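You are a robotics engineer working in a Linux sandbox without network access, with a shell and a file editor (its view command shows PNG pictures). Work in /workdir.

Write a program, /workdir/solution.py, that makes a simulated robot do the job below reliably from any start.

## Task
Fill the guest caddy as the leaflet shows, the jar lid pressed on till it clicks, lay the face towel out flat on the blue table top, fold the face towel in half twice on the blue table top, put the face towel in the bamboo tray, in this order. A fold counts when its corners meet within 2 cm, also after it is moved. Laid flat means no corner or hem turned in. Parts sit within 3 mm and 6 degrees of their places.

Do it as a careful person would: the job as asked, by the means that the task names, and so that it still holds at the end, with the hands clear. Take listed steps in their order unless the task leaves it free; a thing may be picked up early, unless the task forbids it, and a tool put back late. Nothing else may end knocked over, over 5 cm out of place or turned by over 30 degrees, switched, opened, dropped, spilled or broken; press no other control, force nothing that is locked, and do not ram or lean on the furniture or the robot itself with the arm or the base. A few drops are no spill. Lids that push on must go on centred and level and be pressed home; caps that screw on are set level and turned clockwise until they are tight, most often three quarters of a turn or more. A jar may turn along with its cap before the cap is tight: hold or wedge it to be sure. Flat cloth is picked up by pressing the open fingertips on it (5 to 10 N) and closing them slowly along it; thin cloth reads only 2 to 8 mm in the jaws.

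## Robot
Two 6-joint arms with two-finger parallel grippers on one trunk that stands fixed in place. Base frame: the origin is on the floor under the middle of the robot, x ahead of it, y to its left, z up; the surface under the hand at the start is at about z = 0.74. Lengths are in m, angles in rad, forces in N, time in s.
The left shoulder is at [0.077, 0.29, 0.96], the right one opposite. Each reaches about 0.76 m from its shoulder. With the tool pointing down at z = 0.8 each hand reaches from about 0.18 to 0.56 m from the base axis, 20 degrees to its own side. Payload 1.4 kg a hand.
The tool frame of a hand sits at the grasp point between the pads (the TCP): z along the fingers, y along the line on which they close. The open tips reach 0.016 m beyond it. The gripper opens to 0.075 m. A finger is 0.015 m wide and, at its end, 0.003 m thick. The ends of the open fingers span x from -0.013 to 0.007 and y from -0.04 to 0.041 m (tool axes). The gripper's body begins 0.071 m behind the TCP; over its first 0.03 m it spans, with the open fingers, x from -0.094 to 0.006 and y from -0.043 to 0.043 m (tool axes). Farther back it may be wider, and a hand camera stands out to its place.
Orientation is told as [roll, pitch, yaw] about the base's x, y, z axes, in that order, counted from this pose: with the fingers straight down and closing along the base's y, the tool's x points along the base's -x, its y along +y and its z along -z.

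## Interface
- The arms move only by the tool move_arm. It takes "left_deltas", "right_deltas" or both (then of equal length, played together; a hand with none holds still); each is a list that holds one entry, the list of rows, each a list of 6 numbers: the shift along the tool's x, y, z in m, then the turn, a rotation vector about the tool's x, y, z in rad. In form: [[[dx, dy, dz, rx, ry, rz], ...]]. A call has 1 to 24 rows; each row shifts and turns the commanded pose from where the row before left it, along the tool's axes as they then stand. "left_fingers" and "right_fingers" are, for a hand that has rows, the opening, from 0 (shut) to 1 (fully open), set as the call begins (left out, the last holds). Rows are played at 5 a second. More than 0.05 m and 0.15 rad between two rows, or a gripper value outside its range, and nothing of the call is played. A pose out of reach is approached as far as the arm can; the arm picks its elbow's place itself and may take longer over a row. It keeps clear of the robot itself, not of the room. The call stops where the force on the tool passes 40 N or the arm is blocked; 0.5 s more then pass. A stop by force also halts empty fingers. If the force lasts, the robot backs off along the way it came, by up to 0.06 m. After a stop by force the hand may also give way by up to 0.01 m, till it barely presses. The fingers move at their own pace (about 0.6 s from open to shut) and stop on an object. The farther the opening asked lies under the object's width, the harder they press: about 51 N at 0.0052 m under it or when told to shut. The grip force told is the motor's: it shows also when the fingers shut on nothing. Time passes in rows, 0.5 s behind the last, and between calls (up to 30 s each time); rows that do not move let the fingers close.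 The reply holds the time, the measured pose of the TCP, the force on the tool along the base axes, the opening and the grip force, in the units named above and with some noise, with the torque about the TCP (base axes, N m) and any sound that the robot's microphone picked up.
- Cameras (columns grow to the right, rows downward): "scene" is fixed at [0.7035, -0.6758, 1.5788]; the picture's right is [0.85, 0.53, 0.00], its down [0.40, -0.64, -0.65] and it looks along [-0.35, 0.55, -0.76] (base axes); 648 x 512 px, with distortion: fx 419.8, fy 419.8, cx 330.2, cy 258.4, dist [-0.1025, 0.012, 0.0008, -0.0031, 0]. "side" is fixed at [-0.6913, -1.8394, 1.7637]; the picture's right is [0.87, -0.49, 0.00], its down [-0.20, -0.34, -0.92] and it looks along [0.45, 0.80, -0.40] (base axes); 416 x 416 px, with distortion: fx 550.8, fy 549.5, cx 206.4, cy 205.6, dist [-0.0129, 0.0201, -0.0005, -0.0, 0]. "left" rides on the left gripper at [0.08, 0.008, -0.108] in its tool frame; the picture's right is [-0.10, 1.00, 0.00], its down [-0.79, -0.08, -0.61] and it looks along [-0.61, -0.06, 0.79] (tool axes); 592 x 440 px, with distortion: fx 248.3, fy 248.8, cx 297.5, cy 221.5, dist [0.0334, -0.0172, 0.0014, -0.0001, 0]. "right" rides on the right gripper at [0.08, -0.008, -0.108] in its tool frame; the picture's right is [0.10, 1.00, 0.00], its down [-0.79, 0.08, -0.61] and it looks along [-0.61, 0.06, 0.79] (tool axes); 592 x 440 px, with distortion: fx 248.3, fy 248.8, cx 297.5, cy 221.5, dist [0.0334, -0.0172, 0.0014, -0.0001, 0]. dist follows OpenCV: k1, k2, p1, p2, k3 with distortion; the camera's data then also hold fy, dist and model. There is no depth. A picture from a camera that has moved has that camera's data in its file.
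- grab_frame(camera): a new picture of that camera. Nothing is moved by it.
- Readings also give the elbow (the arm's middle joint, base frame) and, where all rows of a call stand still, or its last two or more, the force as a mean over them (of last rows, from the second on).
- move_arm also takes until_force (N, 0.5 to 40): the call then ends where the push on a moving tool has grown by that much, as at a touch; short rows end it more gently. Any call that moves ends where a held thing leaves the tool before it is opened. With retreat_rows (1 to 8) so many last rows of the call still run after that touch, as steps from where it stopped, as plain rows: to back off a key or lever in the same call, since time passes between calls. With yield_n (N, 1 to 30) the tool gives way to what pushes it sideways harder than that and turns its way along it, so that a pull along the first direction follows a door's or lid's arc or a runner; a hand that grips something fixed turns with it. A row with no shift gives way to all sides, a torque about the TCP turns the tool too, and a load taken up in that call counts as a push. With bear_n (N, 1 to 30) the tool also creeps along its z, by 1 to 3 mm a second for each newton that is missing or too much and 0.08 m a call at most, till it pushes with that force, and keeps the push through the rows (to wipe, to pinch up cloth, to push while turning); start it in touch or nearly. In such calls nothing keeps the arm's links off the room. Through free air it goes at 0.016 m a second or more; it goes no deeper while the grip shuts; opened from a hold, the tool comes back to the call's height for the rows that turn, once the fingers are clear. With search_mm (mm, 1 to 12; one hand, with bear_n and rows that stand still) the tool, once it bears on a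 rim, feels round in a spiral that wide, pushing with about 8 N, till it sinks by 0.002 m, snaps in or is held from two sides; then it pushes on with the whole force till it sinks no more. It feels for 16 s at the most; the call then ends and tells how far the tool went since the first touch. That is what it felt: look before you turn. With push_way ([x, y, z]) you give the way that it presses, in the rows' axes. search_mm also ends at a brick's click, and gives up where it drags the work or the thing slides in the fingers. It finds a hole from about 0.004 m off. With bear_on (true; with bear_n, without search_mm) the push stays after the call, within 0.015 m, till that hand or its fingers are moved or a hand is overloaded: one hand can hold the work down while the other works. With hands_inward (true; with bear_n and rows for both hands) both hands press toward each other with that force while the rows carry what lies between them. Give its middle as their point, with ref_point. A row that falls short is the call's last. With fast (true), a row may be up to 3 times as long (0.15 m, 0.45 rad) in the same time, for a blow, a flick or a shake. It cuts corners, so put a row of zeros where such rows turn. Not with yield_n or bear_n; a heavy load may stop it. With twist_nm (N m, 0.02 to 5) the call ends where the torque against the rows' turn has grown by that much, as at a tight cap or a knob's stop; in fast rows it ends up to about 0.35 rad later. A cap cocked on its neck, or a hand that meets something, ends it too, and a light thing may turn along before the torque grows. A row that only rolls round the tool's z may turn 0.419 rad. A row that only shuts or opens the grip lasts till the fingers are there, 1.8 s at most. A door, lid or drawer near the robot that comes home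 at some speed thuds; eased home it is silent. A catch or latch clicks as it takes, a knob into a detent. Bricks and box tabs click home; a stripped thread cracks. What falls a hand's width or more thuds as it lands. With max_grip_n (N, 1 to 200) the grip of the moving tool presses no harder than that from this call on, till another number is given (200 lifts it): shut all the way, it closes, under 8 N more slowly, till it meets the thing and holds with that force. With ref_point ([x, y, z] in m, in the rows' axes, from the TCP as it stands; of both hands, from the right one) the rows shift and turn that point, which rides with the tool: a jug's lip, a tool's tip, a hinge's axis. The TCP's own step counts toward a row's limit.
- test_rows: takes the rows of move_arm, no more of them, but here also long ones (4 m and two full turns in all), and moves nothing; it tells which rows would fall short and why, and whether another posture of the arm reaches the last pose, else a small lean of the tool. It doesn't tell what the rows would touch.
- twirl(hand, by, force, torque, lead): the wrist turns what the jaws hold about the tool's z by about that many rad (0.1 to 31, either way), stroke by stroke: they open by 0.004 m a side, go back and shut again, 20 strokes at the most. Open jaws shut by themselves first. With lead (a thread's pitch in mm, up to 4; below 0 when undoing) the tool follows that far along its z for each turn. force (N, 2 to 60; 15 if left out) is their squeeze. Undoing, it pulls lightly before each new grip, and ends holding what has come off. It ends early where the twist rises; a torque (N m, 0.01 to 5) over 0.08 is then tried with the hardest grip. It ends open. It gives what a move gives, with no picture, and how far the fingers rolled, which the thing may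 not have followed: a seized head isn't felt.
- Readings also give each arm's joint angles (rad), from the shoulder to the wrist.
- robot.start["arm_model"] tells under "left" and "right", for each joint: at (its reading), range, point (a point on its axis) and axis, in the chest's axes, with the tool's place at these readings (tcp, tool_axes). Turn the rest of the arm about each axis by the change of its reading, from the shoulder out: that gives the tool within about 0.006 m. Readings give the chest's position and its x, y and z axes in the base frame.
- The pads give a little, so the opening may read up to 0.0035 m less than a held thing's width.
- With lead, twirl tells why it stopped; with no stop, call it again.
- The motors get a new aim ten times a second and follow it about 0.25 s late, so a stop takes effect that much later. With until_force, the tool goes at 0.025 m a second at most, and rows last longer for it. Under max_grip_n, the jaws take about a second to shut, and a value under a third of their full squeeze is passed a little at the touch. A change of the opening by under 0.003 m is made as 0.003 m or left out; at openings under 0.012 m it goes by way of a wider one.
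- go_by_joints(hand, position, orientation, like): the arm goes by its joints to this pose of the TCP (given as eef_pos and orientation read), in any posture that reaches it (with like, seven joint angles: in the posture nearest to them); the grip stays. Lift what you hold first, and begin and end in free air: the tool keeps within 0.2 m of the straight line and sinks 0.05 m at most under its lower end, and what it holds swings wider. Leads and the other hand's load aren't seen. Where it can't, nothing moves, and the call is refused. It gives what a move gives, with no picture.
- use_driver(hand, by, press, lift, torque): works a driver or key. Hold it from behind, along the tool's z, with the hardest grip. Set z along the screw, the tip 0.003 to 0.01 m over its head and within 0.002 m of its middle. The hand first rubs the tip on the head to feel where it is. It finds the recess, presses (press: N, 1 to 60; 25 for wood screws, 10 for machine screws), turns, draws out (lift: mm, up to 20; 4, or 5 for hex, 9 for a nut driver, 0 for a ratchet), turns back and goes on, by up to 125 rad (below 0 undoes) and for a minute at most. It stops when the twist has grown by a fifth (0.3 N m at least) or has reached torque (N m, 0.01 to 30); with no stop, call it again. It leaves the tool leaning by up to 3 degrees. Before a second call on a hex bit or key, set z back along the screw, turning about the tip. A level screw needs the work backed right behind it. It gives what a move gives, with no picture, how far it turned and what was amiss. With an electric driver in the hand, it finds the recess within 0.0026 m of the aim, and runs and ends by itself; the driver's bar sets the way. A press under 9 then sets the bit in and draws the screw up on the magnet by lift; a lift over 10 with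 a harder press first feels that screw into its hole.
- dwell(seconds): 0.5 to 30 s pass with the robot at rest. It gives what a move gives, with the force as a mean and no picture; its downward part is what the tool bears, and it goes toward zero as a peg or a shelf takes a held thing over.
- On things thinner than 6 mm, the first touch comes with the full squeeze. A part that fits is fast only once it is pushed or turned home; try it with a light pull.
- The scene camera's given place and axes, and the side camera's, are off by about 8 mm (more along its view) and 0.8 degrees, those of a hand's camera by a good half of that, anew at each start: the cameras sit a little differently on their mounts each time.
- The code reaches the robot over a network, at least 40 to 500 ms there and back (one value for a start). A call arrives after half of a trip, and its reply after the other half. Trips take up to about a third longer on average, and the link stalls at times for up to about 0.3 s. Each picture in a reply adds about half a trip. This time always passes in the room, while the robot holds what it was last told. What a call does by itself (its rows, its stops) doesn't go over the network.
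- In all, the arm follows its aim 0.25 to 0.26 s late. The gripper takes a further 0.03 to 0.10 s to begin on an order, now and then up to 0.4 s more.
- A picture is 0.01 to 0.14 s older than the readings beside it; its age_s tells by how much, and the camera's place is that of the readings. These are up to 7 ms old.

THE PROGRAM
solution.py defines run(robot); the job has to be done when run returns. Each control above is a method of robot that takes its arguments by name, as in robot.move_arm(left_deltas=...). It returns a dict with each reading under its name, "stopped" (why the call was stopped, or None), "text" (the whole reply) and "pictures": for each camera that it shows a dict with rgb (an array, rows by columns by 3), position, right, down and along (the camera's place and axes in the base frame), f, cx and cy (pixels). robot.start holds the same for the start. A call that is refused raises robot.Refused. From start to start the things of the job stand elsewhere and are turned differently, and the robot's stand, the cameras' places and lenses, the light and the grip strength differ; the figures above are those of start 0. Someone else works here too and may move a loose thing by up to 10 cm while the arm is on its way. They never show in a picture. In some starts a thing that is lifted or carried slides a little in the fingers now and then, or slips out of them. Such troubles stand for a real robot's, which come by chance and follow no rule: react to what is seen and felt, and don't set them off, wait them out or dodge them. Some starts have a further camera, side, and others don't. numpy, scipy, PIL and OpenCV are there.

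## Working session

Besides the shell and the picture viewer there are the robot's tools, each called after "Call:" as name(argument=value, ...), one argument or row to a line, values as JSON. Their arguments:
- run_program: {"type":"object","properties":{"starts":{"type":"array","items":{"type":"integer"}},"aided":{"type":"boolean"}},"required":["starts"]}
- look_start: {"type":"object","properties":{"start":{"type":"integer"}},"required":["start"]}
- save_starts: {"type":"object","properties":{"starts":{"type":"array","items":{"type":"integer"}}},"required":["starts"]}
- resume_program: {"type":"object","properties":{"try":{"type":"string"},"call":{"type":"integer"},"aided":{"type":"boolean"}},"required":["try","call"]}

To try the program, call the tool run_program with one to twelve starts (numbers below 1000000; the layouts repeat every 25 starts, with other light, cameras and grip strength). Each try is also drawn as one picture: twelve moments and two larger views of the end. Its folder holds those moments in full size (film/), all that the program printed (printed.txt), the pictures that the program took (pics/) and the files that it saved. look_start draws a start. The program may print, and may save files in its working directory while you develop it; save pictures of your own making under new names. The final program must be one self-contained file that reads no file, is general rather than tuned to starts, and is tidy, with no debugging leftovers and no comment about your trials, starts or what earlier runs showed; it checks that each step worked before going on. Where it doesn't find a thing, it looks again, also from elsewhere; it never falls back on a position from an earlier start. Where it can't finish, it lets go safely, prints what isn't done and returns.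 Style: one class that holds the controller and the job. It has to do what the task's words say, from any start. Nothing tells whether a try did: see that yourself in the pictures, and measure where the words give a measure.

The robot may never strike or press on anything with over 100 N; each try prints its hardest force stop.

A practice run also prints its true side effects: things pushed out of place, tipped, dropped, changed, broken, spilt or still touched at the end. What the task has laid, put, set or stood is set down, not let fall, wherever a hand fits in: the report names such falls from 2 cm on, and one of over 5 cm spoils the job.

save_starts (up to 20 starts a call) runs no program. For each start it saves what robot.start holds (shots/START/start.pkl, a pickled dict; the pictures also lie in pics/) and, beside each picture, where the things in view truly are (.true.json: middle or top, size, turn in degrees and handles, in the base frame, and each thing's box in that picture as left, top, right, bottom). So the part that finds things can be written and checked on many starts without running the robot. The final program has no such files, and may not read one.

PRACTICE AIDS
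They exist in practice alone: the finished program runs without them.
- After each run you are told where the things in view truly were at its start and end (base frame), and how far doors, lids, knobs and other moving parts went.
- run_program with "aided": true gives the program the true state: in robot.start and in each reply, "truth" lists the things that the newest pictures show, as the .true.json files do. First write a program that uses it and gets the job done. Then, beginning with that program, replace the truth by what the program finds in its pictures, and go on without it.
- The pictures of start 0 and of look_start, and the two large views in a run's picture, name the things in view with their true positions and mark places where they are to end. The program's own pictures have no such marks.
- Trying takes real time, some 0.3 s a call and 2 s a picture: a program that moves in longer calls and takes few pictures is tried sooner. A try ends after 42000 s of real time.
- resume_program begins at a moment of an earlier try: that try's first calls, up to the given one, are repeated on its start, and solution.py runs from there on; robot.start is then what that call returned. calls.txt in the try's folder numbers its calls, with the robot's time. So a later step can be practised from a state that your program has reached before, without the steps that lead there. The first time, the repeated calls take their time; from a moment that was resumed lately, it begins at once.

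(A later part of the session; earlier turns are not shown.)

```bash
cd /workdir; cat src/00_head.py src/10_geom.py src/35_cloth.py
```

```text
"""Fills the guest caddy, then lays the face towel flat, folds it twice and puts it in the tray.

All poses are in the base frame.  The arms' readings and the cameras' mounts are a few degrees
off, so one Kalman filter learns their errors from the outlines of the caddy and the tray; each
grasp and each insertion is then aimed from a picture taken just before it.
"""
from itertools import permutations, product
from types import SimpleNamespace as Record

import cv2
import numpy as np
from scipy.ndimage import gaussian_filter1d, map_coordinates, maximum_filter1d
from scipy.spatial.distance import cdist
from scipy.spatial.transform import Rotation

TABLE = 0.74
SAFE = 0.885    # an empty hand with its TCP above this passes over all things
UP = np.array([0.0, 0.0, 1.0])
OPENING = 0.075
HANDS = ("left", "right")
SIDE = {"left": 1.0, "right": -1.0}
OTHER = {"left": "right", "right": "left"}


class Trouble(Exception):
    """A step that cannot be done as things stand."""


# ---------------------------------------------------------------------------- geometry

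DOWN = np.diag([-1.0, 1.0, -1.0])


def rot(vector):
    return cv2.Rodrigues(np.array(vector, float))[0]


def rotvec(matrix):
    return Rotation.from_matrix(matrix).as_rotvec()


def yawed(angle):
    return rot([0.0, 0.0, angle])


def tool_axes(yaw=0.0, pitch=0.0, roll=0.0):
    """Axes of a hand that faces the way of yaw and whose fingers lean ahead by pitch."""
    return yawed(yaw) @ rot([0.0, -pitch, 0.0]) @ rot([roll, 0.0, 0.0]) @ DOWN


def heading(vector):
    return float(np.arctan2(vector[1], vector[0]))


def wrap(angle, period=2 * np.pi):
    return (angle + period / 2) % period - period / 2


def norm(vector):
    return np.linalg.norm(vector, axis=-1)


def unit(vector):
    return vector / np.maximum(norm(vector), 1e-12)[..., None]


def skew(v):
    return np.array([[0.0, -v[2], v[1]], [v[2], 0.0, -v[0]], [-v[1], v[0], 0.0]])


def at(xy, z):
    return np.array([xy[0], xy[1], z], float)


def turned_left(xy):
    return np.stack([-xy[..., 1], xy[..., 0]], -1)


def ring(half_x, half_y, corner, z, count=32):
    """Points round a rectangle with rounded corners; a circle where all three sizes agree."""
    angles = (np.arange(count) + 0.5) * 2 * np.pi / count
    way = np.column_stack([np.cos(angles), np.sin(angles)])
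    xy = np.sign(way) * [half_x - corner, half_y - corner] + corner * way
    return np.column_stack([xy, np.full(count, z)])


def circle(radius, z):
    return ring(radius, radius, radius, z)


def resampled(points, step, closed=True):
    """Evenly spread points along a polyline, and its direction at each."""
    ends = np.roll(points, -1, 0) if closed else points[1:]
    starts = points[:len(ends)]
    lengths = norm(ends - starts)
    run = np.concatenate([[0.0], np.cumsum(lengths)])
    where = np.arange(step / 2, run[-1], step)
    i = np.searchsorted(run, where, side="right") - 1
    ways = unit(ends - starts)[i]
    return starts[i] + ways * (where - run[i])[:, None], ways


def chain(model, chest):
    """The arm's six joints as lines in the base frame."""
    used = [i for i, axis in enumerate(model["axis"]) if any(axis)]
    return Record(
        used=used, zero=np.array(model["at"])[used], limits=np.array(model["range"])[used],
        points=np.array(model["point"])[used] + chest, axes=unit(np.array(model["axis"])[used]),
        tcp=np.array(model["tcp"]) + chest, tool=rot(rotvec(np.array(model["tool_axes"]).T)))


def forward(arm, q):
    """TCP, tool axes, joint points and joint axes at the angles q."""
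    turn, shift = np.eye(3), np.zeros(3)
    points, axes = np.empty((6, 3)), np.empty((6, 3))
    for i in range(6):
        points[i], axes[i] = turn @ arm.points[i] + shift, turn @ arm.axes[i]
        turn = turn @ rot(arm.axes[i] * (q[i] - arm.zero[i]))
        shift = points[i] - turn @ arm.points[i]
    return turn @ arm.tcp + shift, turn @ arm.tool, points, axes


def jacobian(tcp, points, axes):
    """Turn and shift of the TCP (six rows) for each joint (six columns)."""
    return np.vstack([axes.T, np.cross(axes, tcp - points).T])


def inverse(arm, p, axes, q, margin=0.0):
    """Joint angles for a pose, starting from q, and by how much they miss it."""
    weight = np.array([0.3, 0.3, 0.3, 1.0, 1.0, 1.0])
    low, high = arm.limits[:, 0] + margin, arm.limits[:, 1] - margin
    miss = np.inf
    for _ in range(40):
        tcp, tool, points, lines = forward(arm, q)
        error = weight * np.concatenate([cv2.Rodrigues(axes @ tool.T)[0].ravel(), p - tcp])
        before, miss = miss, norm(error)
        if miss < 5e-5 or abs(before - miss) < 1e-3 * miss:
            break
        slope = weight[:, None] * jacobian(tcp, points, lines)
        step = np.linalg.solve(slope.T @ slope + 1e-4 * np.eye(6), slope.T @ error)
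        q = np.clip(q + step * min(1.0, 0.5 / np.abs(step).max()), low, high)
    return q, miss


def reach(arm, p, axes, margin=0.0):
    """Like inverse, from the arm's usual posture turned towards the pose."""
    swing = heading(p - arm.points[0]) - heading(arm.tcp - arm.points[0])
    q = arm.zero.copy()
    q[0] += swing * arm.axes[0, 2]
    q[5] = wrap(q[5] + (heading(axes[:, 1]) - heading(arm.tool[:, 1]) - swing) * arm.axes[5, 2])
    return inverse(arm, p, axes, q, margin)


# ---------------------------------------------------------------------------- cloth

TOWEL = 0.295           # length of a hem
CLOTH = TABLE + 0.004   # level of a single layer
PINCH = 0.042           # opening of the fingers as they come down on cloth
INSET = 0.017           # how far inside a corner they come down
BITE = 0.017            # how much cloth the inner finger draws in as they shut across an edge
DRAG = 0.045            # how far the towel is dragged as it is laid, which unrolls its far hem
# Turns of a hand from the way that leads into a corner, each with its cost.  The surest grip
# shuts across one of the corner's edges.
TWISTS = {0.8: 0.0, -0.8: 0.0, 2.35: 0.1, -2.35: 0.1, 0.0: 0.4, np.pi: 0.4, 1.57: 0.5, -1.57: 0.5}
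PLAN = np.moveaxis(np.mgrid[0.08:0.9:0.001, -0.7:0.5:0.001], 0, -1)


def plan_map(views, images, z):
    """The views' images laid on the level z and blended, and where any view shows that level."""
    coarse = np.dstack([PLAN[2::5, 2::5], np.full_like(PLAN[2::5, 2::5, 0], z)])
    total, weight = np.zeros((2,) + PLAN.shape[:2], np.float32)
    for view, image in zip(views, images):
        pixels, far = (cv2.resize(values.astype(np.float32), PLAN.shape[1::-1])
                       for values in (project(view, coarse), norm(coarse - view.place)))
        shown = 1 - cv2.dilate(view.own, np.ones((7, 7), np.uint8)).astype(np.float32)
        shown[:2] = shown[-2:] = shown[:, :2] = shown[:, -2:] = 0.0
        trust = sample(shown, pixels) / far ** 8
        total += trust * sample(image.astype(np.float32), pixels)
        weight += trust
    return total / np.maximum(weight, 1e-6), weight > 0


def straight_edge(before, after):
    """The ends of the longest straight line at which one map gives way to the other along x."""
    change = cv2.blur(np.roll(before, 5, 0) * np.roll(after, -5, 0), (3, 5))[:, ::4]
    points = PLAN[:, ::4][(change > 0.4) & (change == maximum_filter1d(change, 15, 0))]
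    best = points[:0]
    for yaw in np.arange(-0.6, 0.6, 0.01):
        across = points @ yawed(yaw)[:2, 0]
        counts, limits = np.histogram(across, np.arange(-0.3, 1.2, 0.004))
        mine = points[np.abs(across - limits[np.argmax(counts[1:] + counts[:-1]) + 1]) < 0.005]
        best = max(best, mine, key=len)
    if len(best) < 25:
        return None
    middle, way = line_through(best[np.argsort(best[:, 1])])
    return middle + np.percentile((best - middle) @ way, [2, 98])[:, None] * way


def cloth_outline(views, z=CLOTH):
    """The towel's outline on the table, anticlockwise and a point a millimetre, or None.

    It holds what all views agree on, which leaves out cloth that only stands in the line of
    sight.  seen tells for each point whether the views show what lies beyond it.
    """
    share, known = np.ones(PLAN.shape[:2], np.float32), np.zeros(PLAN.shape[:2], bool)
    for view in views:
        near = cv2.dilate(colour_mask(view, ["towel"]), np.ones((5, 5), np.uint8)) > 0.5
        yellow, shown = plan_map([view], [np.clip(-view.blue / 0.9, 0, 1) * near], z)
        share, known = np.where(shown, np.minimum(share, yellow), share), known | shown
    mask = cv2.GaussianBlur(share * known, (0, 0), 1.0) > 0.5
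    mask = cv2.morphologyEx(mask.astype(np.uint8), cv2.MORPH_OPEN, np.ones((3, 3), np.uint8))
    contours = cv2.findContours(mask, cv2.RETR_EXTERNAL, cv2.CHAIN_APPROX_NONE)[0]
    contour = max(contours, key=cv2.contourArea, default=None)
    if contour is None or cv2.contourArea(contour) < 1500:
        return None
    points = PLAN[0, 0] + 0.001 * gaussian_filter1d(contour[:, 0, ::-1].astype(float), 1.5, axis=0,
                                                    mode="wrap")
    area = cv2.contourArea(points.astype(np.float32), oriented=True)
    points = resampled(points if area > 0 else points[::-1], 0.001)[0]
    known = cv2.erode(known.astype(np.uint8), np.ones((9, 9), np.uint8))
    i, j = np.round((points - PLAN[0, 0]) / 0.001).astype(int).T
    return Record(points=points, seen=known[i, j] > 0, area=abs(area), middle=points.mean(0))


def line_through(points):
    """A point on the line that fits the points best, and its way from the first to the last."""
    middle = points.mean(0)
    way = np.linalg.svd(points - middle, full_matrices=False)[2][0]
    return middle, way * np.sign(way @ (points[-1] - points[0]))


def crossing(line, other):
    (p, way), (q, other_way) = line, other
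    normal = turned_left(other_way)
    return p + way * ((q - p) @ normal) / (way @ normal)


def bends(cloth, arm=18):
    """How far the outline turns to the left at each point, judged over arm millimetres."""
    ahead = np.roll(cloth.points, -arm, 0) - cloth.points
    behind = cloth.points - np.roll(cloth.points, arm, 0)
    return np.arctan2((turned_left(behind) * ahead).sum(1), (behind * ahead).sum(1))


def cloth_corners(cloth):
    """The outline's sharp corners in their order, each with the way that leads into the cloth
    and a doubt that it is a true corner which lies flat and alone."""
    turn, wide, corners = bends(cloth), bends(cloth, 45), []
    for i in np.flatnonzero((turn > 0.7) & (turn == maximum_filter1d(turn, 31, mode="wrap"))):
        around = np.arange(i - 30, i + 31) % len(turn)
        if cloth.seen[around[18:-18]].all():
            points = cloth.points[around]
            inward = unit(unit(points[0] - points[30]) + unit(points[-1] - points[30]))
            doubt = 2 * max(0.0, 1.2 - turn[i], turn[i] - 2.0) + 2 * max(0.0, 1.3 - wide[i])
            corners.append(Record(index=i, xy=points[30], inward=inward, doubt=doubt))
    return corners


def hems(cloth):
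    """Pairs of corners that may be the ends of a hem, in the outline's order, the likeliest first."""
    corners, turn, found = cloth_corners(cloth), bends(cloth), []
    for a, b in permutations(corners, 2):
        between = np.arange(a.index, a.index + (b.index - a.index) % len(turn)) % len(turn)
        inner, short = turn[between[20:-20]], TOWEL - 0.001 * len(between)
        if abs(short) < 0.07:
            doubt = (a.doubt + b.doubt + abs(short) / 0.025
                     + 2 * max(0.0, inner.max() - 0.6) + 3 * max(0.0, -inner.min() - 0.3))
            found.append(Record(ends=(a, b), doubt=doubt))
    return sorted(found, key=lambda hem: hem.doubt)


def near_corner(view, corner):
    """The corner as a near view shows it."""
    cloth = cloth_outline([view])
    if cloth is not None:
        other = min(cloth_corners(cloth), key=lambda c: norm(c.xy - corner.xy), default=None)
        if other and norm(other.xy - corner.xy) < 0.035:
            return other.xy
        if norm(cloth.points - corner.xy).min() < 0.012:
            return corner.xy
    raise Trouble("the towel is not where it was seen")


def quadrangle(cloth):
    """The four straight sides that fit the outline: their corners in order, and for each corner
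    how far the cloth stays away from it; misfit is how far the outline strays from the sides."""
    points = cloth.points
    corners = cv2.boxPoints(cv2.minAreaRect((points * 1000).astype(np.float32))) / 1000.0
    corners = corners[np.argsort([heading(corner - cloth.middle) for corner in corners])]
    for _ in range(3):
        ways = np.roll(corners, -1, 0) - corners
        along = ((points[:, None] - corners) * ways).sum(-1) / norm(ways) ** 2
        off = np.abs(((points[:, None] - corners) * turned_left(unit(ways))).sum(-1))
        sides = []
        for i in range(4):
            mine = (off.argmin(1) == i) & (np.abs(along[:, i] - 0.5) < 0.42) & cloth.seen
            if mine.sum() < 30:
                return None
            sides.append(line_through(points[mine]))
        corners = np.array([crossing(sides[i - 1], sides[i]) for i in range(4)])
    corners = np.roll(corners, -np.argmin(corners @ [1.0, -1.0]), 0)
    return Record(corners=corners, sides=norm(np.roll(corners, -1, 0) - corners),
                  missing=norm(points[:, None] - corners).min(0),
                  misfit=off.min(1)[cloth.seen].max())


def corners_of(points):
    """The corners of a rectangle, each with the way that halves its angle."""
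    inward = unit(unit(np.roll(points, 1, 0) - points) + unit(np.roll(points, -1, 0) - points))
    return [Record(xy=xy, inward=way) for xy, way in zip(points, inward)]


def flat_corners(cloth):
    """The towel's corners, from near left by way of near right, if it lies flat; else None."""
    shape = quadrangle(cloth)
    if (shape is None or shape.sides.min() < TOWEL - 0.012 or shape.missing.max() > 0.014
            or shape.misfit > 0.012):
        return None
    return shape.corners


def swung(first, last, shares):
    """The two ends of a hem on their way from one place to another, at shares of that way."""
    (a, b), (c, d), shares = np.array(first)[:, :2], np.array(last)[:, :2], np.array(shares)
    angles = heading(b - a) + shares * wrap(heading(d - c) - heading(b - a))
    lengths = norm(b - a) + shares * (norm(d - c) - norm(b - a))
    half = (lengths / 2 * np.array([np.cos(angles), np.sin(angles)])).T
    middles = (a + b + np.outer(shares, c + d - a - b)) / 2
    return middles - half, middles + half


def arc(first, last, height):
    shares = np.linspace(0.0, 1.0, 25)
    return first + np.outer(shares, last - first) + np.outer(np.sin(np.pi * shares), height * UP)
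```

```bash
cd /workdir; cat src/50_core.py src/55_move.py
```

```text
# ---------------------------------------------------------------------------- the controller

# What the filter holds.  For each arm: the lasting and the passing errors of its joint readings,
# the turn and shift of its camera on the mount, and the shift of the whole arm.  Then x, y and
# yaw of the caddy and of the tray.
LASTING = {"left": np.arange(0, 6), "right": np.arange(21, 27)}
PASSING = {"left": np.arange(6, 12), "right": np.arange(27, 33)}
MOUNT = {"left": np.arange(12, 18), "right": np.arange(33, 39)}
SHIFT = {"left": np.arange(18, 21), "right": np.arange(39, 42)}
LANDMARK = {"caddy": np.arange(42, 45), "tray": np.arange(45, 48)}
PASSING_SPREAD = np.array([0.0015, 0.002, 0.002, 0.002, 0.002, 0.003])

STIFFNESS = np.array([80.0, 80.0, 80.0, 40.0, 10.0, 10.0])   # of the joints, N m per rad
LAG = np.array([0.005, 0.012, 0.008, 0.008, 0.006, 0.006])   # of a joint behind its aim, rad

# Where the hands look from at first: x, y, yaw and pitch.
LOOKOUTS = {
    "left": [(0.38, 0.26, 0.0, 0.25), (0.37, 0.42, 1.2, 0.0), (0.36, 0.2, -1.1, 0.0),
             (0.27, 0.44, 0.1, 0.0)],
    "right": [(0.29, -0.36, 0.0, 0.05), (0.39, -0.42, -0.9, 0.0), (0.38, -0.34, 0.9, 0.0),
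              (0.39, -0.08, 0.8, 0.25)]}
PITCHES = (0.0, 0.15, 0.3, 0.45, 0.6, 0.7, -0.2, -0.4)


class GuestCaddyJob:
    """The robot's controller, and the job in terms of it."""

    def __init__(self, robot):
        self.robot, self.reading = robot, robot.start
        chest = np.array(robot.start["chest position"])
        self.arms = {hand: chain(robot.start["arm_model"][hand], chest) for hand in HANDS}
        self.aims = {hand: self.angles(hand) for hand in HANDS}
        self.adrift = set()
        self.last_seen = dict(self.aims)
        self.mean, self.spread = np.zeros(48), np.zeros((48, 48))
        self.cameras, self.table = {}, {}
        for hand in HANDS:
            self.reset(LASTING[hand], [0.02, 0.02, 0.025, 0.05, 0.05, 0.05])
            self.reset(SHIFT[hand], [0.003] * 3)
            # The readings put the TCP within millimetres, so the two errors largely cancel there.
            tcp, _, *joints = forward(self.arms[hand], self.aims[hand])
            tie = np.eye(len(self.mean))
            tie[np.ix_(SHIFT[hand], LASTING[hand])] = -jacobian(tcp, *joints)[3:]
            self.spread = tie @ self.spread @ tie.T
            self.reset(PASSING[hand], PASSING_SPREAD)
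            self.reset(MOUNT[hand], [0.008] * 3 + [0.005] * 3)
            view = make_view(robot.start["pictures"][hand])
            p, axes = self.read_pose(hand)
            self.cameras[hand] = ((view.place - p) @ axes, view.axes @ axes)
            self.table[hand] = np.array([130.0, 145.0, 160.0])
        self.fingers_seen = set()
        self.things = {}
        self.held = {}
        self.table_front = self.leaflet = self.cloth = self.heap = None

    # ------------------------------------------------------------------------ where the arms are

    def read_pose(self, hand):
        turn = Rotation.from_euler("xyz", self.reading[hand + "_orientation"])
        return np.array(self.reading[hand + "_eef_pos"]), turn.as_matrix() @ DOWN

    def angles(self, hand, pose=None):
        """The joint angles that go with a pose as it is read, by default the present one."""
        arm = self.arms[hand]
        near = np.array(self.reading[hand + "_joint angles"])[arm.used]
        return inverse(arm, *(pose or self.read_pose(hand)), near, margin=-0.1)[0]

    def true_arm(self, hand):
        """The chain that turns the angles read into the true pose."""
        arm, shift = self.arms[hand], self.mean[SHIFT[hand]]
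        zero = arm.zero - self.mean[LASTING[hand]] - self.mean[PASSING[hand]]
        return Record(**{**vars(arm), "zero": zero, "points": arm.points + shift,
                         "tcp": arm.tcp + shift})

    def pose(self, hand):
        """The TCP and the tool's axes as they truly are."""
        return forward(self.true_arm(hand), self.angles(hand))[:2]

    def reset(self, entries, spread, mean=0.0):
        self.spread[entries, :] = self.spread[:, entries] = 0.0
        self.spread[entries, entries] = np.square(spread)
        self.mean[entries] = mean

    def learn(self, slope, before, fit):
        """Takes a fit into the filter; before is the covariance that the fit began with."""
        gain = self.spread @ slope.T @ np.linalg.inv(before)
        self.mean += gain @ fit.twist
        self.spread -= gain @ (before - fit.spread) @ gain.T
        self.spread = (self.spread + self.spread.T) / 2
        for name, entries in LANDMARK.items():
            if name in self.things:
                x, y, yaw = self.mean[entries]
                self.things[name] = Record(p=np.array([x, y, TABLE]), axes=yawed(yaw))

    def place_camera(self, view):
        """Gives a hand's view the place that its camera truly had, as far as that is known."""
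        view.tcp, view.tool, *view.joints = forward(self.true_arm(view.hand), view.angles)
        (place, axes), mount = self.cameras[view.hand], self.mean[MOUNT[view.hand]]
        view.place = view.tcp + view.tool @ (place + mount[3:])
        view.axes = axes @ rot(mount[:3]).T @ view.tool.T

    def view_slope(self, view, p, rides=False):
        """How the filter's entries turn and shift a thing at p in the view."""
        slope, hand = np.zeros((6, len(self.mean))), view.hand
        slope[:3, MOUNT[hand][:3]] = slope[3:, MOUNT[hand][3:]] = -view.tool
        slope[3:, MOUNT[hand][:3]] = skew(p - view.place) @ view.tool
        if not rides:
            slope[:, LASTING[hand]] = slope[:, PASSING[hand]] = -jacobian(p, *view.joints)
            slope[3:, SHIFT[hand]] = -np.eye(3)
        return slope

    # ------------------------------------------------------------------------ looking

    def picture(self, hand):
        """A picture from a hand; the best of a few where they come overexposed."""
        views = []
        while len(views) < 4 and all(glare(view) > 0.12 for view in views):
            views.append(make_view(self.robot.grab_frame(camera=hand)["pictures"][hand]))
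        return min(views, key=glare)

    def look(self, hand):
        """A new picture from a hand, with all that it tells of the arm's errors taken in."""
        view = self.picture(hand)
        place, axes = self.cameras[hand]
        tool = view.axes.T @ axes
        view.hand, view.angles = hand, self.angles(hand, (view.place - tool @ place, tool))
        kept = np.exp(-np.abs(view.angles - self.last_seen[hand]).max() / 0.3)
        entries = PASSING[hand]
        self.mean[entries] *= kept
        self.spread[entries, :] *= kept
        self.spread[:, entries] *= kept
        self.spread[entries, entries] += (1.05 - kept ** 2) * PASSING_SPREAD ** 2
        self.last_seen[hand] = view.angles
        self.place_camera(view)
        colour = table_colour(view)
        self.table[hand] = self.table[hand] if colour is None else colour
        balance(view, self.table[hand])
        if hand not in self.fingers_seen and self.reading[hand + "_opening"] > 0.074:
            self.see_fingers(view)
        view.own = hand_mask(view, self.reading[hand + "_opening"])
        view.landmarks = [name for name in LANDMARK if self.see_landmark(view, name)]
        return view

    def see_fingers(self, view):
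        slope = self.view_slope(view, view.tcp, rides=True)
        before = slope @ self.spread @ slope.T + np.diag([0.004] * 3 + [0.0005] * 3) ** 2
        fit = fit_fingers(view, view.tcp, view.tool, before)
        if fit.share > 0.8:
            self.learn(slope, before, fit)
            self.place_camera(view)
            self.fingers_seen.add(view.hand)

    def covered(self, view, *but):
        """Mask of what hides other things in the view: the robot and the parts."""
        things = [(name, thing.p, thing.axes) for name, thing in self.things.items()
                  if name in SEATS and name not in but and name not in self.held]
        for name, grip in self.held.items():
            if name not in but and grip.hand == view.hand:
                things.append((name, view.tcp + view.tool @ grip.p, view.tool @ grip.axes))
        return hidden_by(view, things)

    def see_landmark(self, view, name):
        """Fits the caddy or the tray where it is known to be; failing that, wherever it shows."""
        hidden, entries = self.covered(view), LANDMARK[name]
        mask = colour_mask(view, SHAPES[name].colours)
        if name in self.things:
            thing = self.things[name]
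            if overlap(view, name, mask, hidden, thing.p, thing.axes)[1] < 0.3:
                return False
            self.spread[entries, entries] += np.square([0.0002, 0.0002, 0.001])
            found = locate(view, name, [self.mean[entries]], hidden)
            if found and self.fit_landmark(view, name, hidden, found):
                return True
        found = locate(view, name, blob_seeds(view, name, hidden, on_table), hidden)
        if found is None or found.score < 0.45:
            return False
        saved = self.mean.copy(), self.spread.copy(), dict(self.things)
        yaw = wrap(heading(found.axes[:, 0]), min(SHAPES[name].period, np.pi))
        for half_turn in (0.0, np.pi)[:1 + (name == "caddy")]:
            found.axes = yawed(yaw + half_turn)
            self.reset(entries, [0.1, 0.1, 0.3], [*found.p[:2], yaw + half_turn])
            self.things[name] = found
            if self.fit_landmark(view, name, hidden, found, least=130):
                return True
        self.mean, self.spread, self.things = saved
        return False

    def fit_landmark(self, view, name, hidden, start, least=50):
        thing = self.things[name]
        slope = self.view_slope(view, thing.p)
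        slope[[3, 4, 2], LANDMARK[name]] = 1.0
        before = slope @ self.spread @ slope.T + np.diag([0.001] * 3 + [0.0002] * 3) ** 2
        fit = fit_thing(view, name, thing.p, thing.axes, before, hidden, start)
        surprise = fit.twist @ np.linalg.solve(before, fit.twist)
        if fit.share < 0.6 or fit.count < least or surprise > 60:
            return False
        self.learn(slope, before, fit)
        self.place_camera(view)
        return True

    # ------------------------------------------------------------------------ moving

    def play(self, aims, fingers=None, **options):
        """Takes the hands' aims through lists of joint angles, one row each; tells of a stop."""
        aims = {hand: np.array([self.aims[hand], *angles]) for hand, angles in aims.items()}
        while True:
            rows = {hand: self.rows(hand, angles) for hand, angles in aims.items()}
            long = np.any([(norm(r[:, :3]) > 0.048) | (norm(r[:, 3:]) > 0.145)
                           for r in rows.values()], 0)
            if not long.any():
                break
            i = np.flatnonzero(long)
            aims = {hand: np.insert(q, i + 1, (q[i] + q[i + 1]) / 2, 0) for hand, q in aims.items()}
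        for hand, opening in (fingers or {}).items():
            options[hand + "_fingers"] = float(np.clip(opening / OPENING, 0.0, 1.0))
        for first in range(0, len(long), 24):
            for hand in aims:
                options[hand + "_deltas"] = [rows[hand][first:first + 24].tolist()]
            self.reading = self.robot.move_arm(**options)
            stop = self.reading["stopped"] or next(
                (key for key in self.reading if "out of reach" in key), None)
            for hand in aims:
                self.aims[hand] = aims[hand][:first + 25][-1]
                if stop or "bear_n" in options:
                    self.aims[hand] = self.angles(hand)
                    self.adrift.add(hand)
            if stop:
                break
        return stop

    def rows(self, hand, angles):
        poses = [forward(self.arms[hand], q)[:2] for q in angles]
        return np.array([[*(p2 - p1) @ axes1, *rotvec(axes1.T @ axes2)]
                         for (p1, axes1), (p2, axes2) in zip(poses, poses[1:])])

    def force(self, hand):
        return np.array(self.reading.get(hand + "_mean force", self.reading[hand + "_wrist_force"]))

    def route(self, hand, poses, counts):
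        """Joint angles along even arcs round the shoulder through true poses, in so many steps."""
        arm, angles = self.true_arm(hand), [self.angles(hand)]
        for (p, axes), count in zip(poses, counts):
            begin, (end, miss) = angles[-1], reach(arm, p, axes, 0.02)
            if miss > 0.004:
                raise Trouble(f"the {hand} hand cannot reach {np.round(p, 3)}")
            here, there = (forward(arm, q)[0] - arm.points[0] for q in (begin, end))
            swing = wrap(heading(there) - heading(here))
            for share in np.arange(1, count + 1) / count:
                q = begin + share * (end - begin)
                offset = yawed(share * swing) @ (here + share * (there @ yawed(swing) - here))
                angles.append(inverse(arm, arm.points[0] + offset, forward(arm, q)[1], q, 0.02)[0])
        return np.array(angles)

    def routes(self, paths, step):
        """Routes of equal length for hands that move together."""
        counts = []
        for hand, poses in paths.items():
            stops = [self.pose(hand), *poses]
            counts.append([max(1.0, norm(p2 - p1) / step, norm(rotvec(axes2 @ axes1.T)) / 0.12)
                           for (p1, axes1), (p2, axes2) in zip(stops, stops[1:])])
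        counts = np.ceil(np.max(counts, 0) - 1e-3).astype(int)
        return {hand: self.route(hand, poses, counts) for hand, poses in paths.items()}

    def move(self, paths, step=0.035, press=0.0, rest=0, **options):
        """Moves hands through their lists of true poses, ahead of the joints' friction.

        With press they then push down with that force; rest adds rows that stand still.
        """
        routes, aims = self.routes(paths, step), {}
        for hand, angles in routes.items():
            lag, aims[hand] = np.clip(self.aims[hand] - angles[0], -LAG, LAG), []
            for before, q in zip(angles, angles[1:]):
                lag = np.clip(lag + 4 * (q - before), -LAG, LAG)
                aims[hand].append(q + lag)
            if press:
                push = self.give(hand, angles[-1], -press * UP)
                aims[hand] += [aims[hand][-1] + push * share for share in (0.34, 0.67, 1.0)]
            aims[hand] += aims[hand][-1:] * rest
        stop = self.play(aims, **options)
        if not stop and not press and "bear_n" not in options:
            # After a stop the robot's aim is only roughly known; a free move shows where it is.
            for hand in self.adrift & set(paths):
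                self.aims[hand] = self.aims[hand] + self.angles(hand) - routes[hand][-1]
            self.adrift -= set(paths)
        return stop

    def give(self, hand, q, force):
        """How far the aim has to lie beyond the joints for the tool to push with a force."""
        tcp, _, *joints = forward(self.arms[hand], q)
        return force @ jacobian(tcp, *joints)[3:] / STIFFNESS

    def settle(self, hand, pose, within=0.001, tries=3):
        """Nudges a free hand till its readings put it at the pose."""
        for _ in range(tries):
            p, axes = self.pose(hand)
            if norm((pose[0] - p) * [1, 1, 0.5]) < within and norm(rotvec(pose[1] @ axes.T)) < 0.02:
                break
            q = self.angles(hand)
            wanted = inverse(self.true_arm(hand), *pose, q)[0]
            self.play({hand: [self.aims[hand] + wanted - q]})

    def go(self, hand, *poses, opening=None, **options):
        fingers = None if opening is None else {hand: opening}
        return self.move({hand: poses}, fingers=fingers, **options)

    def grip(self, openings, rows=3, **options):
        """Opens or shuts fingers while the hands stand still."""
        return self.play({hand: [self.aims[hand]] * rows for hand in openings}, openings, **options)
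```

```bash
cd /workdir; cat src/70_towel.py
```

```text
    # ------------------------------------------------------------------------ handling cloth

    def see_towel(self, points=None):
        """The towel's whole outline, from as many places as that takes."""
        points = self.cloth.points[::20] if points is None else points
        views, cloth = [], None
        for hand in ("right", "left") * 3:
            wider = points + 0.02 * unit(points - points.mean(0))
            self.park(OTHER[hand])
            self.travel({hand: self.vantage(hand, np.insert(wider, 2, TABLE, 1))}, OPENING)
            views.append(self.look(hand))
            cloth = cloth_outline(views)
            if cloth is None:
                points = self.towel_place()
            elif cloth.seen.mean() < 0.985:
                points = cloth.points[~cloth.seen][::5]
            elif len(views) < 2:
                points = cloth.points[::20]
            else:
                break
        if cloth is None:
            raise Trouble("cannot find the towel")
        self.cloth = cloth
        return cloth

    def towel_place(self):
        """Corners of the freest square for the flat towel: near left, near right, far right and
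        far left."""
        solids, best = self.solids(), (-np.inf, None)
        columns = [Record(**{**vars(box), "half": box.half + 0.1 * UP}) for box in solids]
        square = TOWEL / 2 * np.array([[-1, 1], [-1, -1], [1, -1], [1, 1]])
        sheet = block(square[1:3, 0] + [0.0, DRAG / 2], square[2:, 1], (0.0, 0.0), 0.02)
        shoulders = np.array([self.arms[hand].points[0, :2] for hand in HANDS + HANDS[::-1]])
        front = max(self.table_front + 0.01, STAND.half[0] + 0.03)
        wanted = [0.025 if box is self.leaflet else 0.02 + 1.3 * box.half[2] for box in solids]
        for x, y, yaw in product(front + np.arange(0.15, 0.21, 0.005), np.arange(-0.3, 0.15, 0.007),
                                 (0.0, -0.1, 0.1, -0.2)):
            corners = square @ yawed(yaw)[:2, :2].T + [x, y]
            far = norm(corners - shoulders).max()
            value = min(corners[:, 0].min() - front, 0.022) - 0.4 * max(far - 0.62, 0.0) \
                - 0.01 * far - 0.04 * abs(yaw)
            if value > best[0]:
                room = gaps(sheet @ yawed(yaw).T + [x, y, CLOTH], columns)
                value -= (0.4 * np.maximum(wanted - room, 0) + 2 * np.maximum(0.008 - room, 0)).sum()
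                best = max(best, (value, corners), key=lambda option: option[0])
        return best[1]

    def spot(self, hand, corner, tip, yaw, opening=PINCH):
        """The fingers' ends at a place by a corner, the hand as upright as it can be; or None."""
        facing = self.bearing(hand, tip)
        yaw = facing + wrap(yaw - facing)
        for pitch in sorted(PITCHES, key=abs):
            if self.room(hand, tip_at(tip, tip[2], tool_axes(yaw, pitch)), opening, 0.04,
                         self.solids()) > 0.006:
                return Record(corner=Record(**vars(corner)), tip=tip, yaw=yaw, pitch=pitch,
                              cost=abs(pitch) + 0.1 * abs(yaw - facing))
        return None

    def take_spot(self, hand, corner, twist):
        inset = INSET + 0.005 * np.cos(2 * twist)
        return self.spot(hand, corner, at(corner.xy + inset * corner.inward, CLOTH),
                         heading(corner.inward) + SIDE[hand] * twist)

    def put_spot(self, hand, corner, twist):
        """Where a hand that took a corner with this twist has it just above its place."""
        yaw = heading(corner.inward) + SIDE[hand] * twist
        shutting = yawed(yaw)[:2, 1]
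        bite = 1.4 * BITE * (shutting @ corner.inward) * shutting
        return self.spot(hand, corner, at(corner.xy + (INSET + 0.003) * corner.inward + bite,
                                          TABLE + 0.015), yaw, 0.025)

    def pair(self, options):
        """The cheapest of each hand's options that keep the arms apart on their way; or None."""
        shares = np.linspace(0.0, 1.0, 4)
        for plan in sorted((dict(zip(options, choice)) for choice in product(*options.values())),
                           key=plan_cost):
            takes, puts = ([getattr(plan[hand], end) for hand in HANDS] for end in ("take", "put"))
            lines = swung([spot.tip for spot in takes], [spot.tip for spot in puts], shares)
            if all(self.apart({hand: tip_at(line[i], CLOTH, tool_axes(*attitude(take, put, share)))
                               for hand, line, take, put in zip(HANDS, lines, takes, puts)},
                              PINCH) > 0.004 for i, share in enumerate(shares)):
                return plan
        return None

    def sight(self, spots):
        """Looks at the spots' corners from just above, and moves the spots along with them."""
        for _ in range(2):
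            self.travel({hand: self.aloft(
                hand, [at(spot.corner.xy + INSET * spot.corner.inward, CLOTH + 0.05)],
                [(spot.yaw, spot.pitch)])[0] for hand, spot in spots.items()}, PINCH)
            shifts = []
            for hand, spot in spots.items():
                shifts.append(near_corner(self.look(hand), spot.corner) - spot.corner.xy)
                spot.tip, spot.corner.xy = spot.tip + at(shifts[-1], 0.0), spot.corner.xy + shifts[-1]
            if norm(np.array(shifts)).max() < 0.015:
                break

    def pinch(self, spots):
        """Presses the open fingers on the cloth and shuts them; after a miss, farther in."""
        for _ in range(3):
            self.sight(spots)
            poses = {hand: tip_at(spot.tip, CLOTH, tool_axes(spot.yaw, spot.pitch))
                     for hand, spot in spots.items()}
            self.move({hand: [raised(pose, 0.04)] for hand, pose in poses.items()}, step=0.02)
            stop = self.move({hand: [pose] for hand, pose in poses.items()}, step=0.01, press=6.0,
                             rest=1)
            if stop:
                raise Trouble(stop)
            self.grip(dict.fromkeys(spots, 0.0), max_grip_n=50.0)
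            self.move({hand: [raised(pose, 0.015)] for hand, pose in poses.items()}, step=0.01)
            spots = {hand: spot for hand, spot in spots.items() if not self.holds_cloth(hand)}
            if not spots:
                return
            self.withdraw(spots)
            for spot in spots.values():
                spot.tip = spot.tip + at(0.005 * spot.corner.inward, 0.0)
        raise Trouble("missed the towel")

    def holds_cloth(self, hand):
        return 0.0017 < self.reading[hand + "_opening"] < 0.02

    def aloft(self, hand, tips, attitudes):
        """Poses with the fingers' ends at the tips, leaning where the arm needs it."""
        def pose(i, lean):
            across = turned_left(unit(tips[i][:2] - self.arms[hand].points[0, :2]))
            return tip_at(tips[i], tips[i][2], rot(-lean * at(across, 0.0)) @ tool_axes(*attitudes[i]))

        def least_lean(i):
            leans = sorted(np.arange(-0.6, 1.5, 0.1), key=abs)
            for solids in (self.solids(), []):
                for lean in leans:
                    if self.room(hand, pose(i, lean), 0.01, 0.0, solids) > 0.005:
                        return lean
            return 0.0

        leans = np.array([least_lean(i) for i in range(len(tips))])
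        slope = 0.1 * np.abs(np.arange(len(tips))[:, None] - np.arange(len(tips)))
        leans = np.maximum((leans - slope).max(1), 0.0) + np.minimum((leans + slope).min(1), 0.0)
        return [pose(i, lean) for i, lean in enumerate(leans)]

    def carry(self, lines, firsts, lasts, step=0.02, **options):
        """Takes the fingers' ends along lines of as many points, in step with each other, while
        each hand turns from the attitude of one spot to that of another."""
        lines = {hand: np.array([self.tip(hand), *line]) for hand, line in lines.items()}
        run = np.cumsum([0.0, *np.max([norm(np.diff(line, axis=0)) for line in lines.values()], 0)])
        where = np.linspace(0.0, run[-1], int(run[-1] / step) + 2)[1:]
        stop = self.move({hand: self.aloft(
            hand, np.column_stack([np.interp(where, run, values) for values in line.T]),
            [attitude(firsts[hand], lasts[hand], share) for share in where / run[-1]])
            for hand, line in lines.items()}, step=0.07, **options)
        if stop:
            raise Trouble(stop)

    def tip(self, hand):
        p, axes = self.pose(hand)
        return p + axes @ TIP

    def let_slip(self, spots, sweep=0.018):
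        """Opens the fingers a little and draws them off over the cloth's edge."""
        lines = {}
        for hand, spot in spots.items():
            shutting = yawed(spot.yaw)[:, 1]
            outward = -1.4 * sweep * shutting * (shutting[:2] @ spot.corner.inward)
            lines[hand] = [spot.tip + 0.45 * outward + 0.001 * UP, spot.tip + outward + 0.01 * UP,
                           spot.tip + outward + 0.05 * UP]
        self.grip(dict.fromkeys(spots, 0.03), rows=1)
        self.carry(lines, spots, spots, 0.007)

    def draw_out(self, tops, puts, ahead, lengths, drag, step=0.02):
        """Lowers cloth that hangs by these lengths till it touches, and lays it back to the puts."""
        def line(put, length):
            steps = [(length + drag, length + 0.03), (length + drag, length - 0.005),
                     (length - 0.025, length - 0.04), (0.05, 0.04), (0.02, 0.02), (0.0, 0.015)]
            return [put.tip + at(far * ahead, height - 0.015) for far, height in steps]

        self.carry({hand: line(put, lengths[hand]) for hand, put in puts.items()}, tops, puts, step)
        self.let_slip(puts)

    def withdraw(self, hands):
        """Opens the fingers and lifts the hands clear of the cloth."""
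        self.grip(dict.fromkeys(hands, PINCH), rows=2)
        self.move({hand: [self.lifted(hand, self.pose(hand), 0.84)] for hand in hands}, step=0.02)

    # ------------------------------------------------------------------------ the towel's steps

    def plan_lay(self, hem, square):
        """How the hands take a hem and lay it along the near side of the square; or None."""
        plans = []
        for flip in (1, -1):
            options = {hand: [] for hand in HANDS}
            for hand, end, goal in zip(HANDS, hem.ends[::flip], corners_of(square)):
                for twist, cost in TWISTS.items():
                    take = self.take_spot(hand, end, twist)
                    put = take and self.put_spot(hand, goal, twist)
                    if put:
                        options[hand].append(Record(
                            take=take, put=put, cost=cost + take.cost + put.cost + 0.3 * (flip < 0)))
            plans.append(self.pair(options))
        return min(filter(None, plans), key=plan_cost, default=None)

    def best_lay(self, cloth, square):
        best = (np.inf, None)
        for hem in hems(cloth)[:8]:
            plan = hem.doubt < best[0] - 0.3 and self.plan_lay(hem, square)
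            if plan and hem.doubt + 0.4 * plan_cost(plan) < best[0]:
                best = hem.doubt + 0.4 * plan_cost(plan), plan
        return best[1]

    def lay(self, plan, square, drag=DRAG):
        """Lifts the towel by a hem till it hangs, and draws it out on the table towards the robot."""
        takes, puts = ({hand: getattr(plan[hand], end) for hand in HANDS} for end in ("take", "put"))
        ahead = unit(square[3] - square[0])
        lengths = {hand: (square[3] - puts[hand].tip[:2]) @ ahead for hand in HANDS}

        def over(hand, far, height):
            return at(puts[hand].tip[:2] + far * ahead, TABLE + height)

        self.pinch(takes)
        lines = swung([self.tip(hand) for hand in HANDS], [over(hand, 0.12, 0.0) for hand in HANDS],
                      (0.0, 0.3, 0.65, 1.0))
        tops = {hand: Record(yaw=(self.bearing(hand, over(hand, 0.3, 0.0)) + 2 * puts[hand].yaw) / 3,
                             pitch=0.0) for hand in HANDS}
        self.carry({hand: [*map(at, line, TABLE + np.array([0.06, 0.11, 0.15, 0.19])),
                           over(hand, 0.2, 0.33), over(hand, lengths[hand] + drag, 0.32)]
                    for hand, line in zip(HANDS, lines)}, takes, tops, 0.025, rest=3)
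        self.draw_out(tops, puts, ahead, lengths, drag)

    def fold(self, takes, puts, height, sweep=0.01):
        """Takes an edge over to the opposite one, which is sighted just before they meet."""
        self.pinch(takes)
        self.carry({hand: arc(self.tip(hand), put.tip + 0.015 * (UP + unit(self.tip(hand) - put.tip)),
                              height)[1:] for hand, put in puts.items()}, takes, puts, 0.018)
        for hand, put in puts.items():
            put.tip = put.tip + at(near_corner(self.look(hand), put.corner) - put.corner.xy, 0.0)
        self.carry({hand: [put.tip] for hand, put in puts.items()}, puts, puts, 0.008)
        self.let_slip(puts, sweep)

    def fold_away(self, square, short=0.03, sweep=0.01):
        """The first fold: both hands take the near hem to the far one."""
        corners, takes, puts = corners_of(square), {}, {}
        for hand, near, far in zip(HANDS, corners[:2], corners[:1:-1]):
            takes[hand] = next(filter(None, (self.take_spot(hand, near, twist)
                                             for twist in (-0.8, -0.6, -0.4, -0.2, 0.8))), None)
            if takes[hand] is None:
                raise Trouble("no way to take the towel's near corners")
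            ahead, facing = unit(far.xy - near.xy), self.bearing(hand, far.xy)
            yaw = heading(ahead) - SIDE[hand] * np.pi / 2
            puts[hand] = Record(corner=far, yaw=np.clip(yaw, facing - 1.8, facing + 1.8), pitch=0.0,
                                tip=at(far.xy + INSET * far.inward - short * ahead, TABLE + 0.02))
        self.fold(takes, puts, 0.1, sweep)

    def edge_spot(self, corner, along, far):
        """Where the right hand shuts across the edge that leads this way from a corner."""
        across = unit(corner.inward - (corner.inward @ along) * along)
        tip = at(corner.xy + far * along + 0.012 * across, CLOTH)
        spots = [self.spot("right", corner, tip, heading(-along) + turn)
                 for turn in (0.0, 0.2, -0.2, 0.4, -0.4, np.pi)]
        if not any(spots):
            raise Trouble("no way to take the towel's edge")
        return next(filter(None, spots))

    def fold_across(self, half, far=0.06):
        """The second fold: the right hand takes the left side to the right one."""
        corners = corners_of(half)
        take = self.edge_spot(corners[3], unit(half[0] - half[3]), far)
        along, across = unit(half[1] - half[2]), unit(half[3] - half[2])
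        put = Record(corner=corners[2], yaw=heading(-along), pitch=0.0,
                     tip=at(half[2] + far * along + (0.012 + BITE) * across, TABLE + 0.028))
        self.park("left")
        self.fold({"right": take}, {"right": put}, 0.115)

    def move_to_tray(self, quarter, far=0.06):
        """Lifts the folded towel by its open side and draws it out in the tray."""
        along, tray = unit(quarter[1] - quarter[2]), self.things["tray"]
        take = self.edge_spot(corners_of(quarter)[2], along, far)
        axes = yawed(wrap(heading(tray.axes[:, 0]), np.pi / 2))[:2, :2]
        corner = Record(xy=tray.p[:2] + axes @ [0.075, -0.075], inward=axes @ [-0.7, 0.7])
        put = Record(corner=corner, yaw=take.yaw + wrap(heading(axes[:, 0]) - heading(-along)),
                     pitch=0.0, tip=at(corner.xy + axes @ [-far, 0.012 + BITE], TABLE + 0.03))
        self.park("left")
        self.pinch({"right": take})
        tip, length = self.tip("right"), 0.125
        self.carry({"right": [at(tip[:2] + 0.05 * axes[:, 1], TABLE + 0.1),
                              at(tip[:2] + 0.08 * axes[:, 1], TABLE + 0.19),
                              at(put.tip[:2] + length * axes[:, 1], TABLE + 0.19)]},
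                   {"right": take}, {"right": put}, 0.02, rest=3)
        self.draw_out({"right": put}, {"right": put}, axes[:, 1], {"right": length}, 0.005, 0.015)
```

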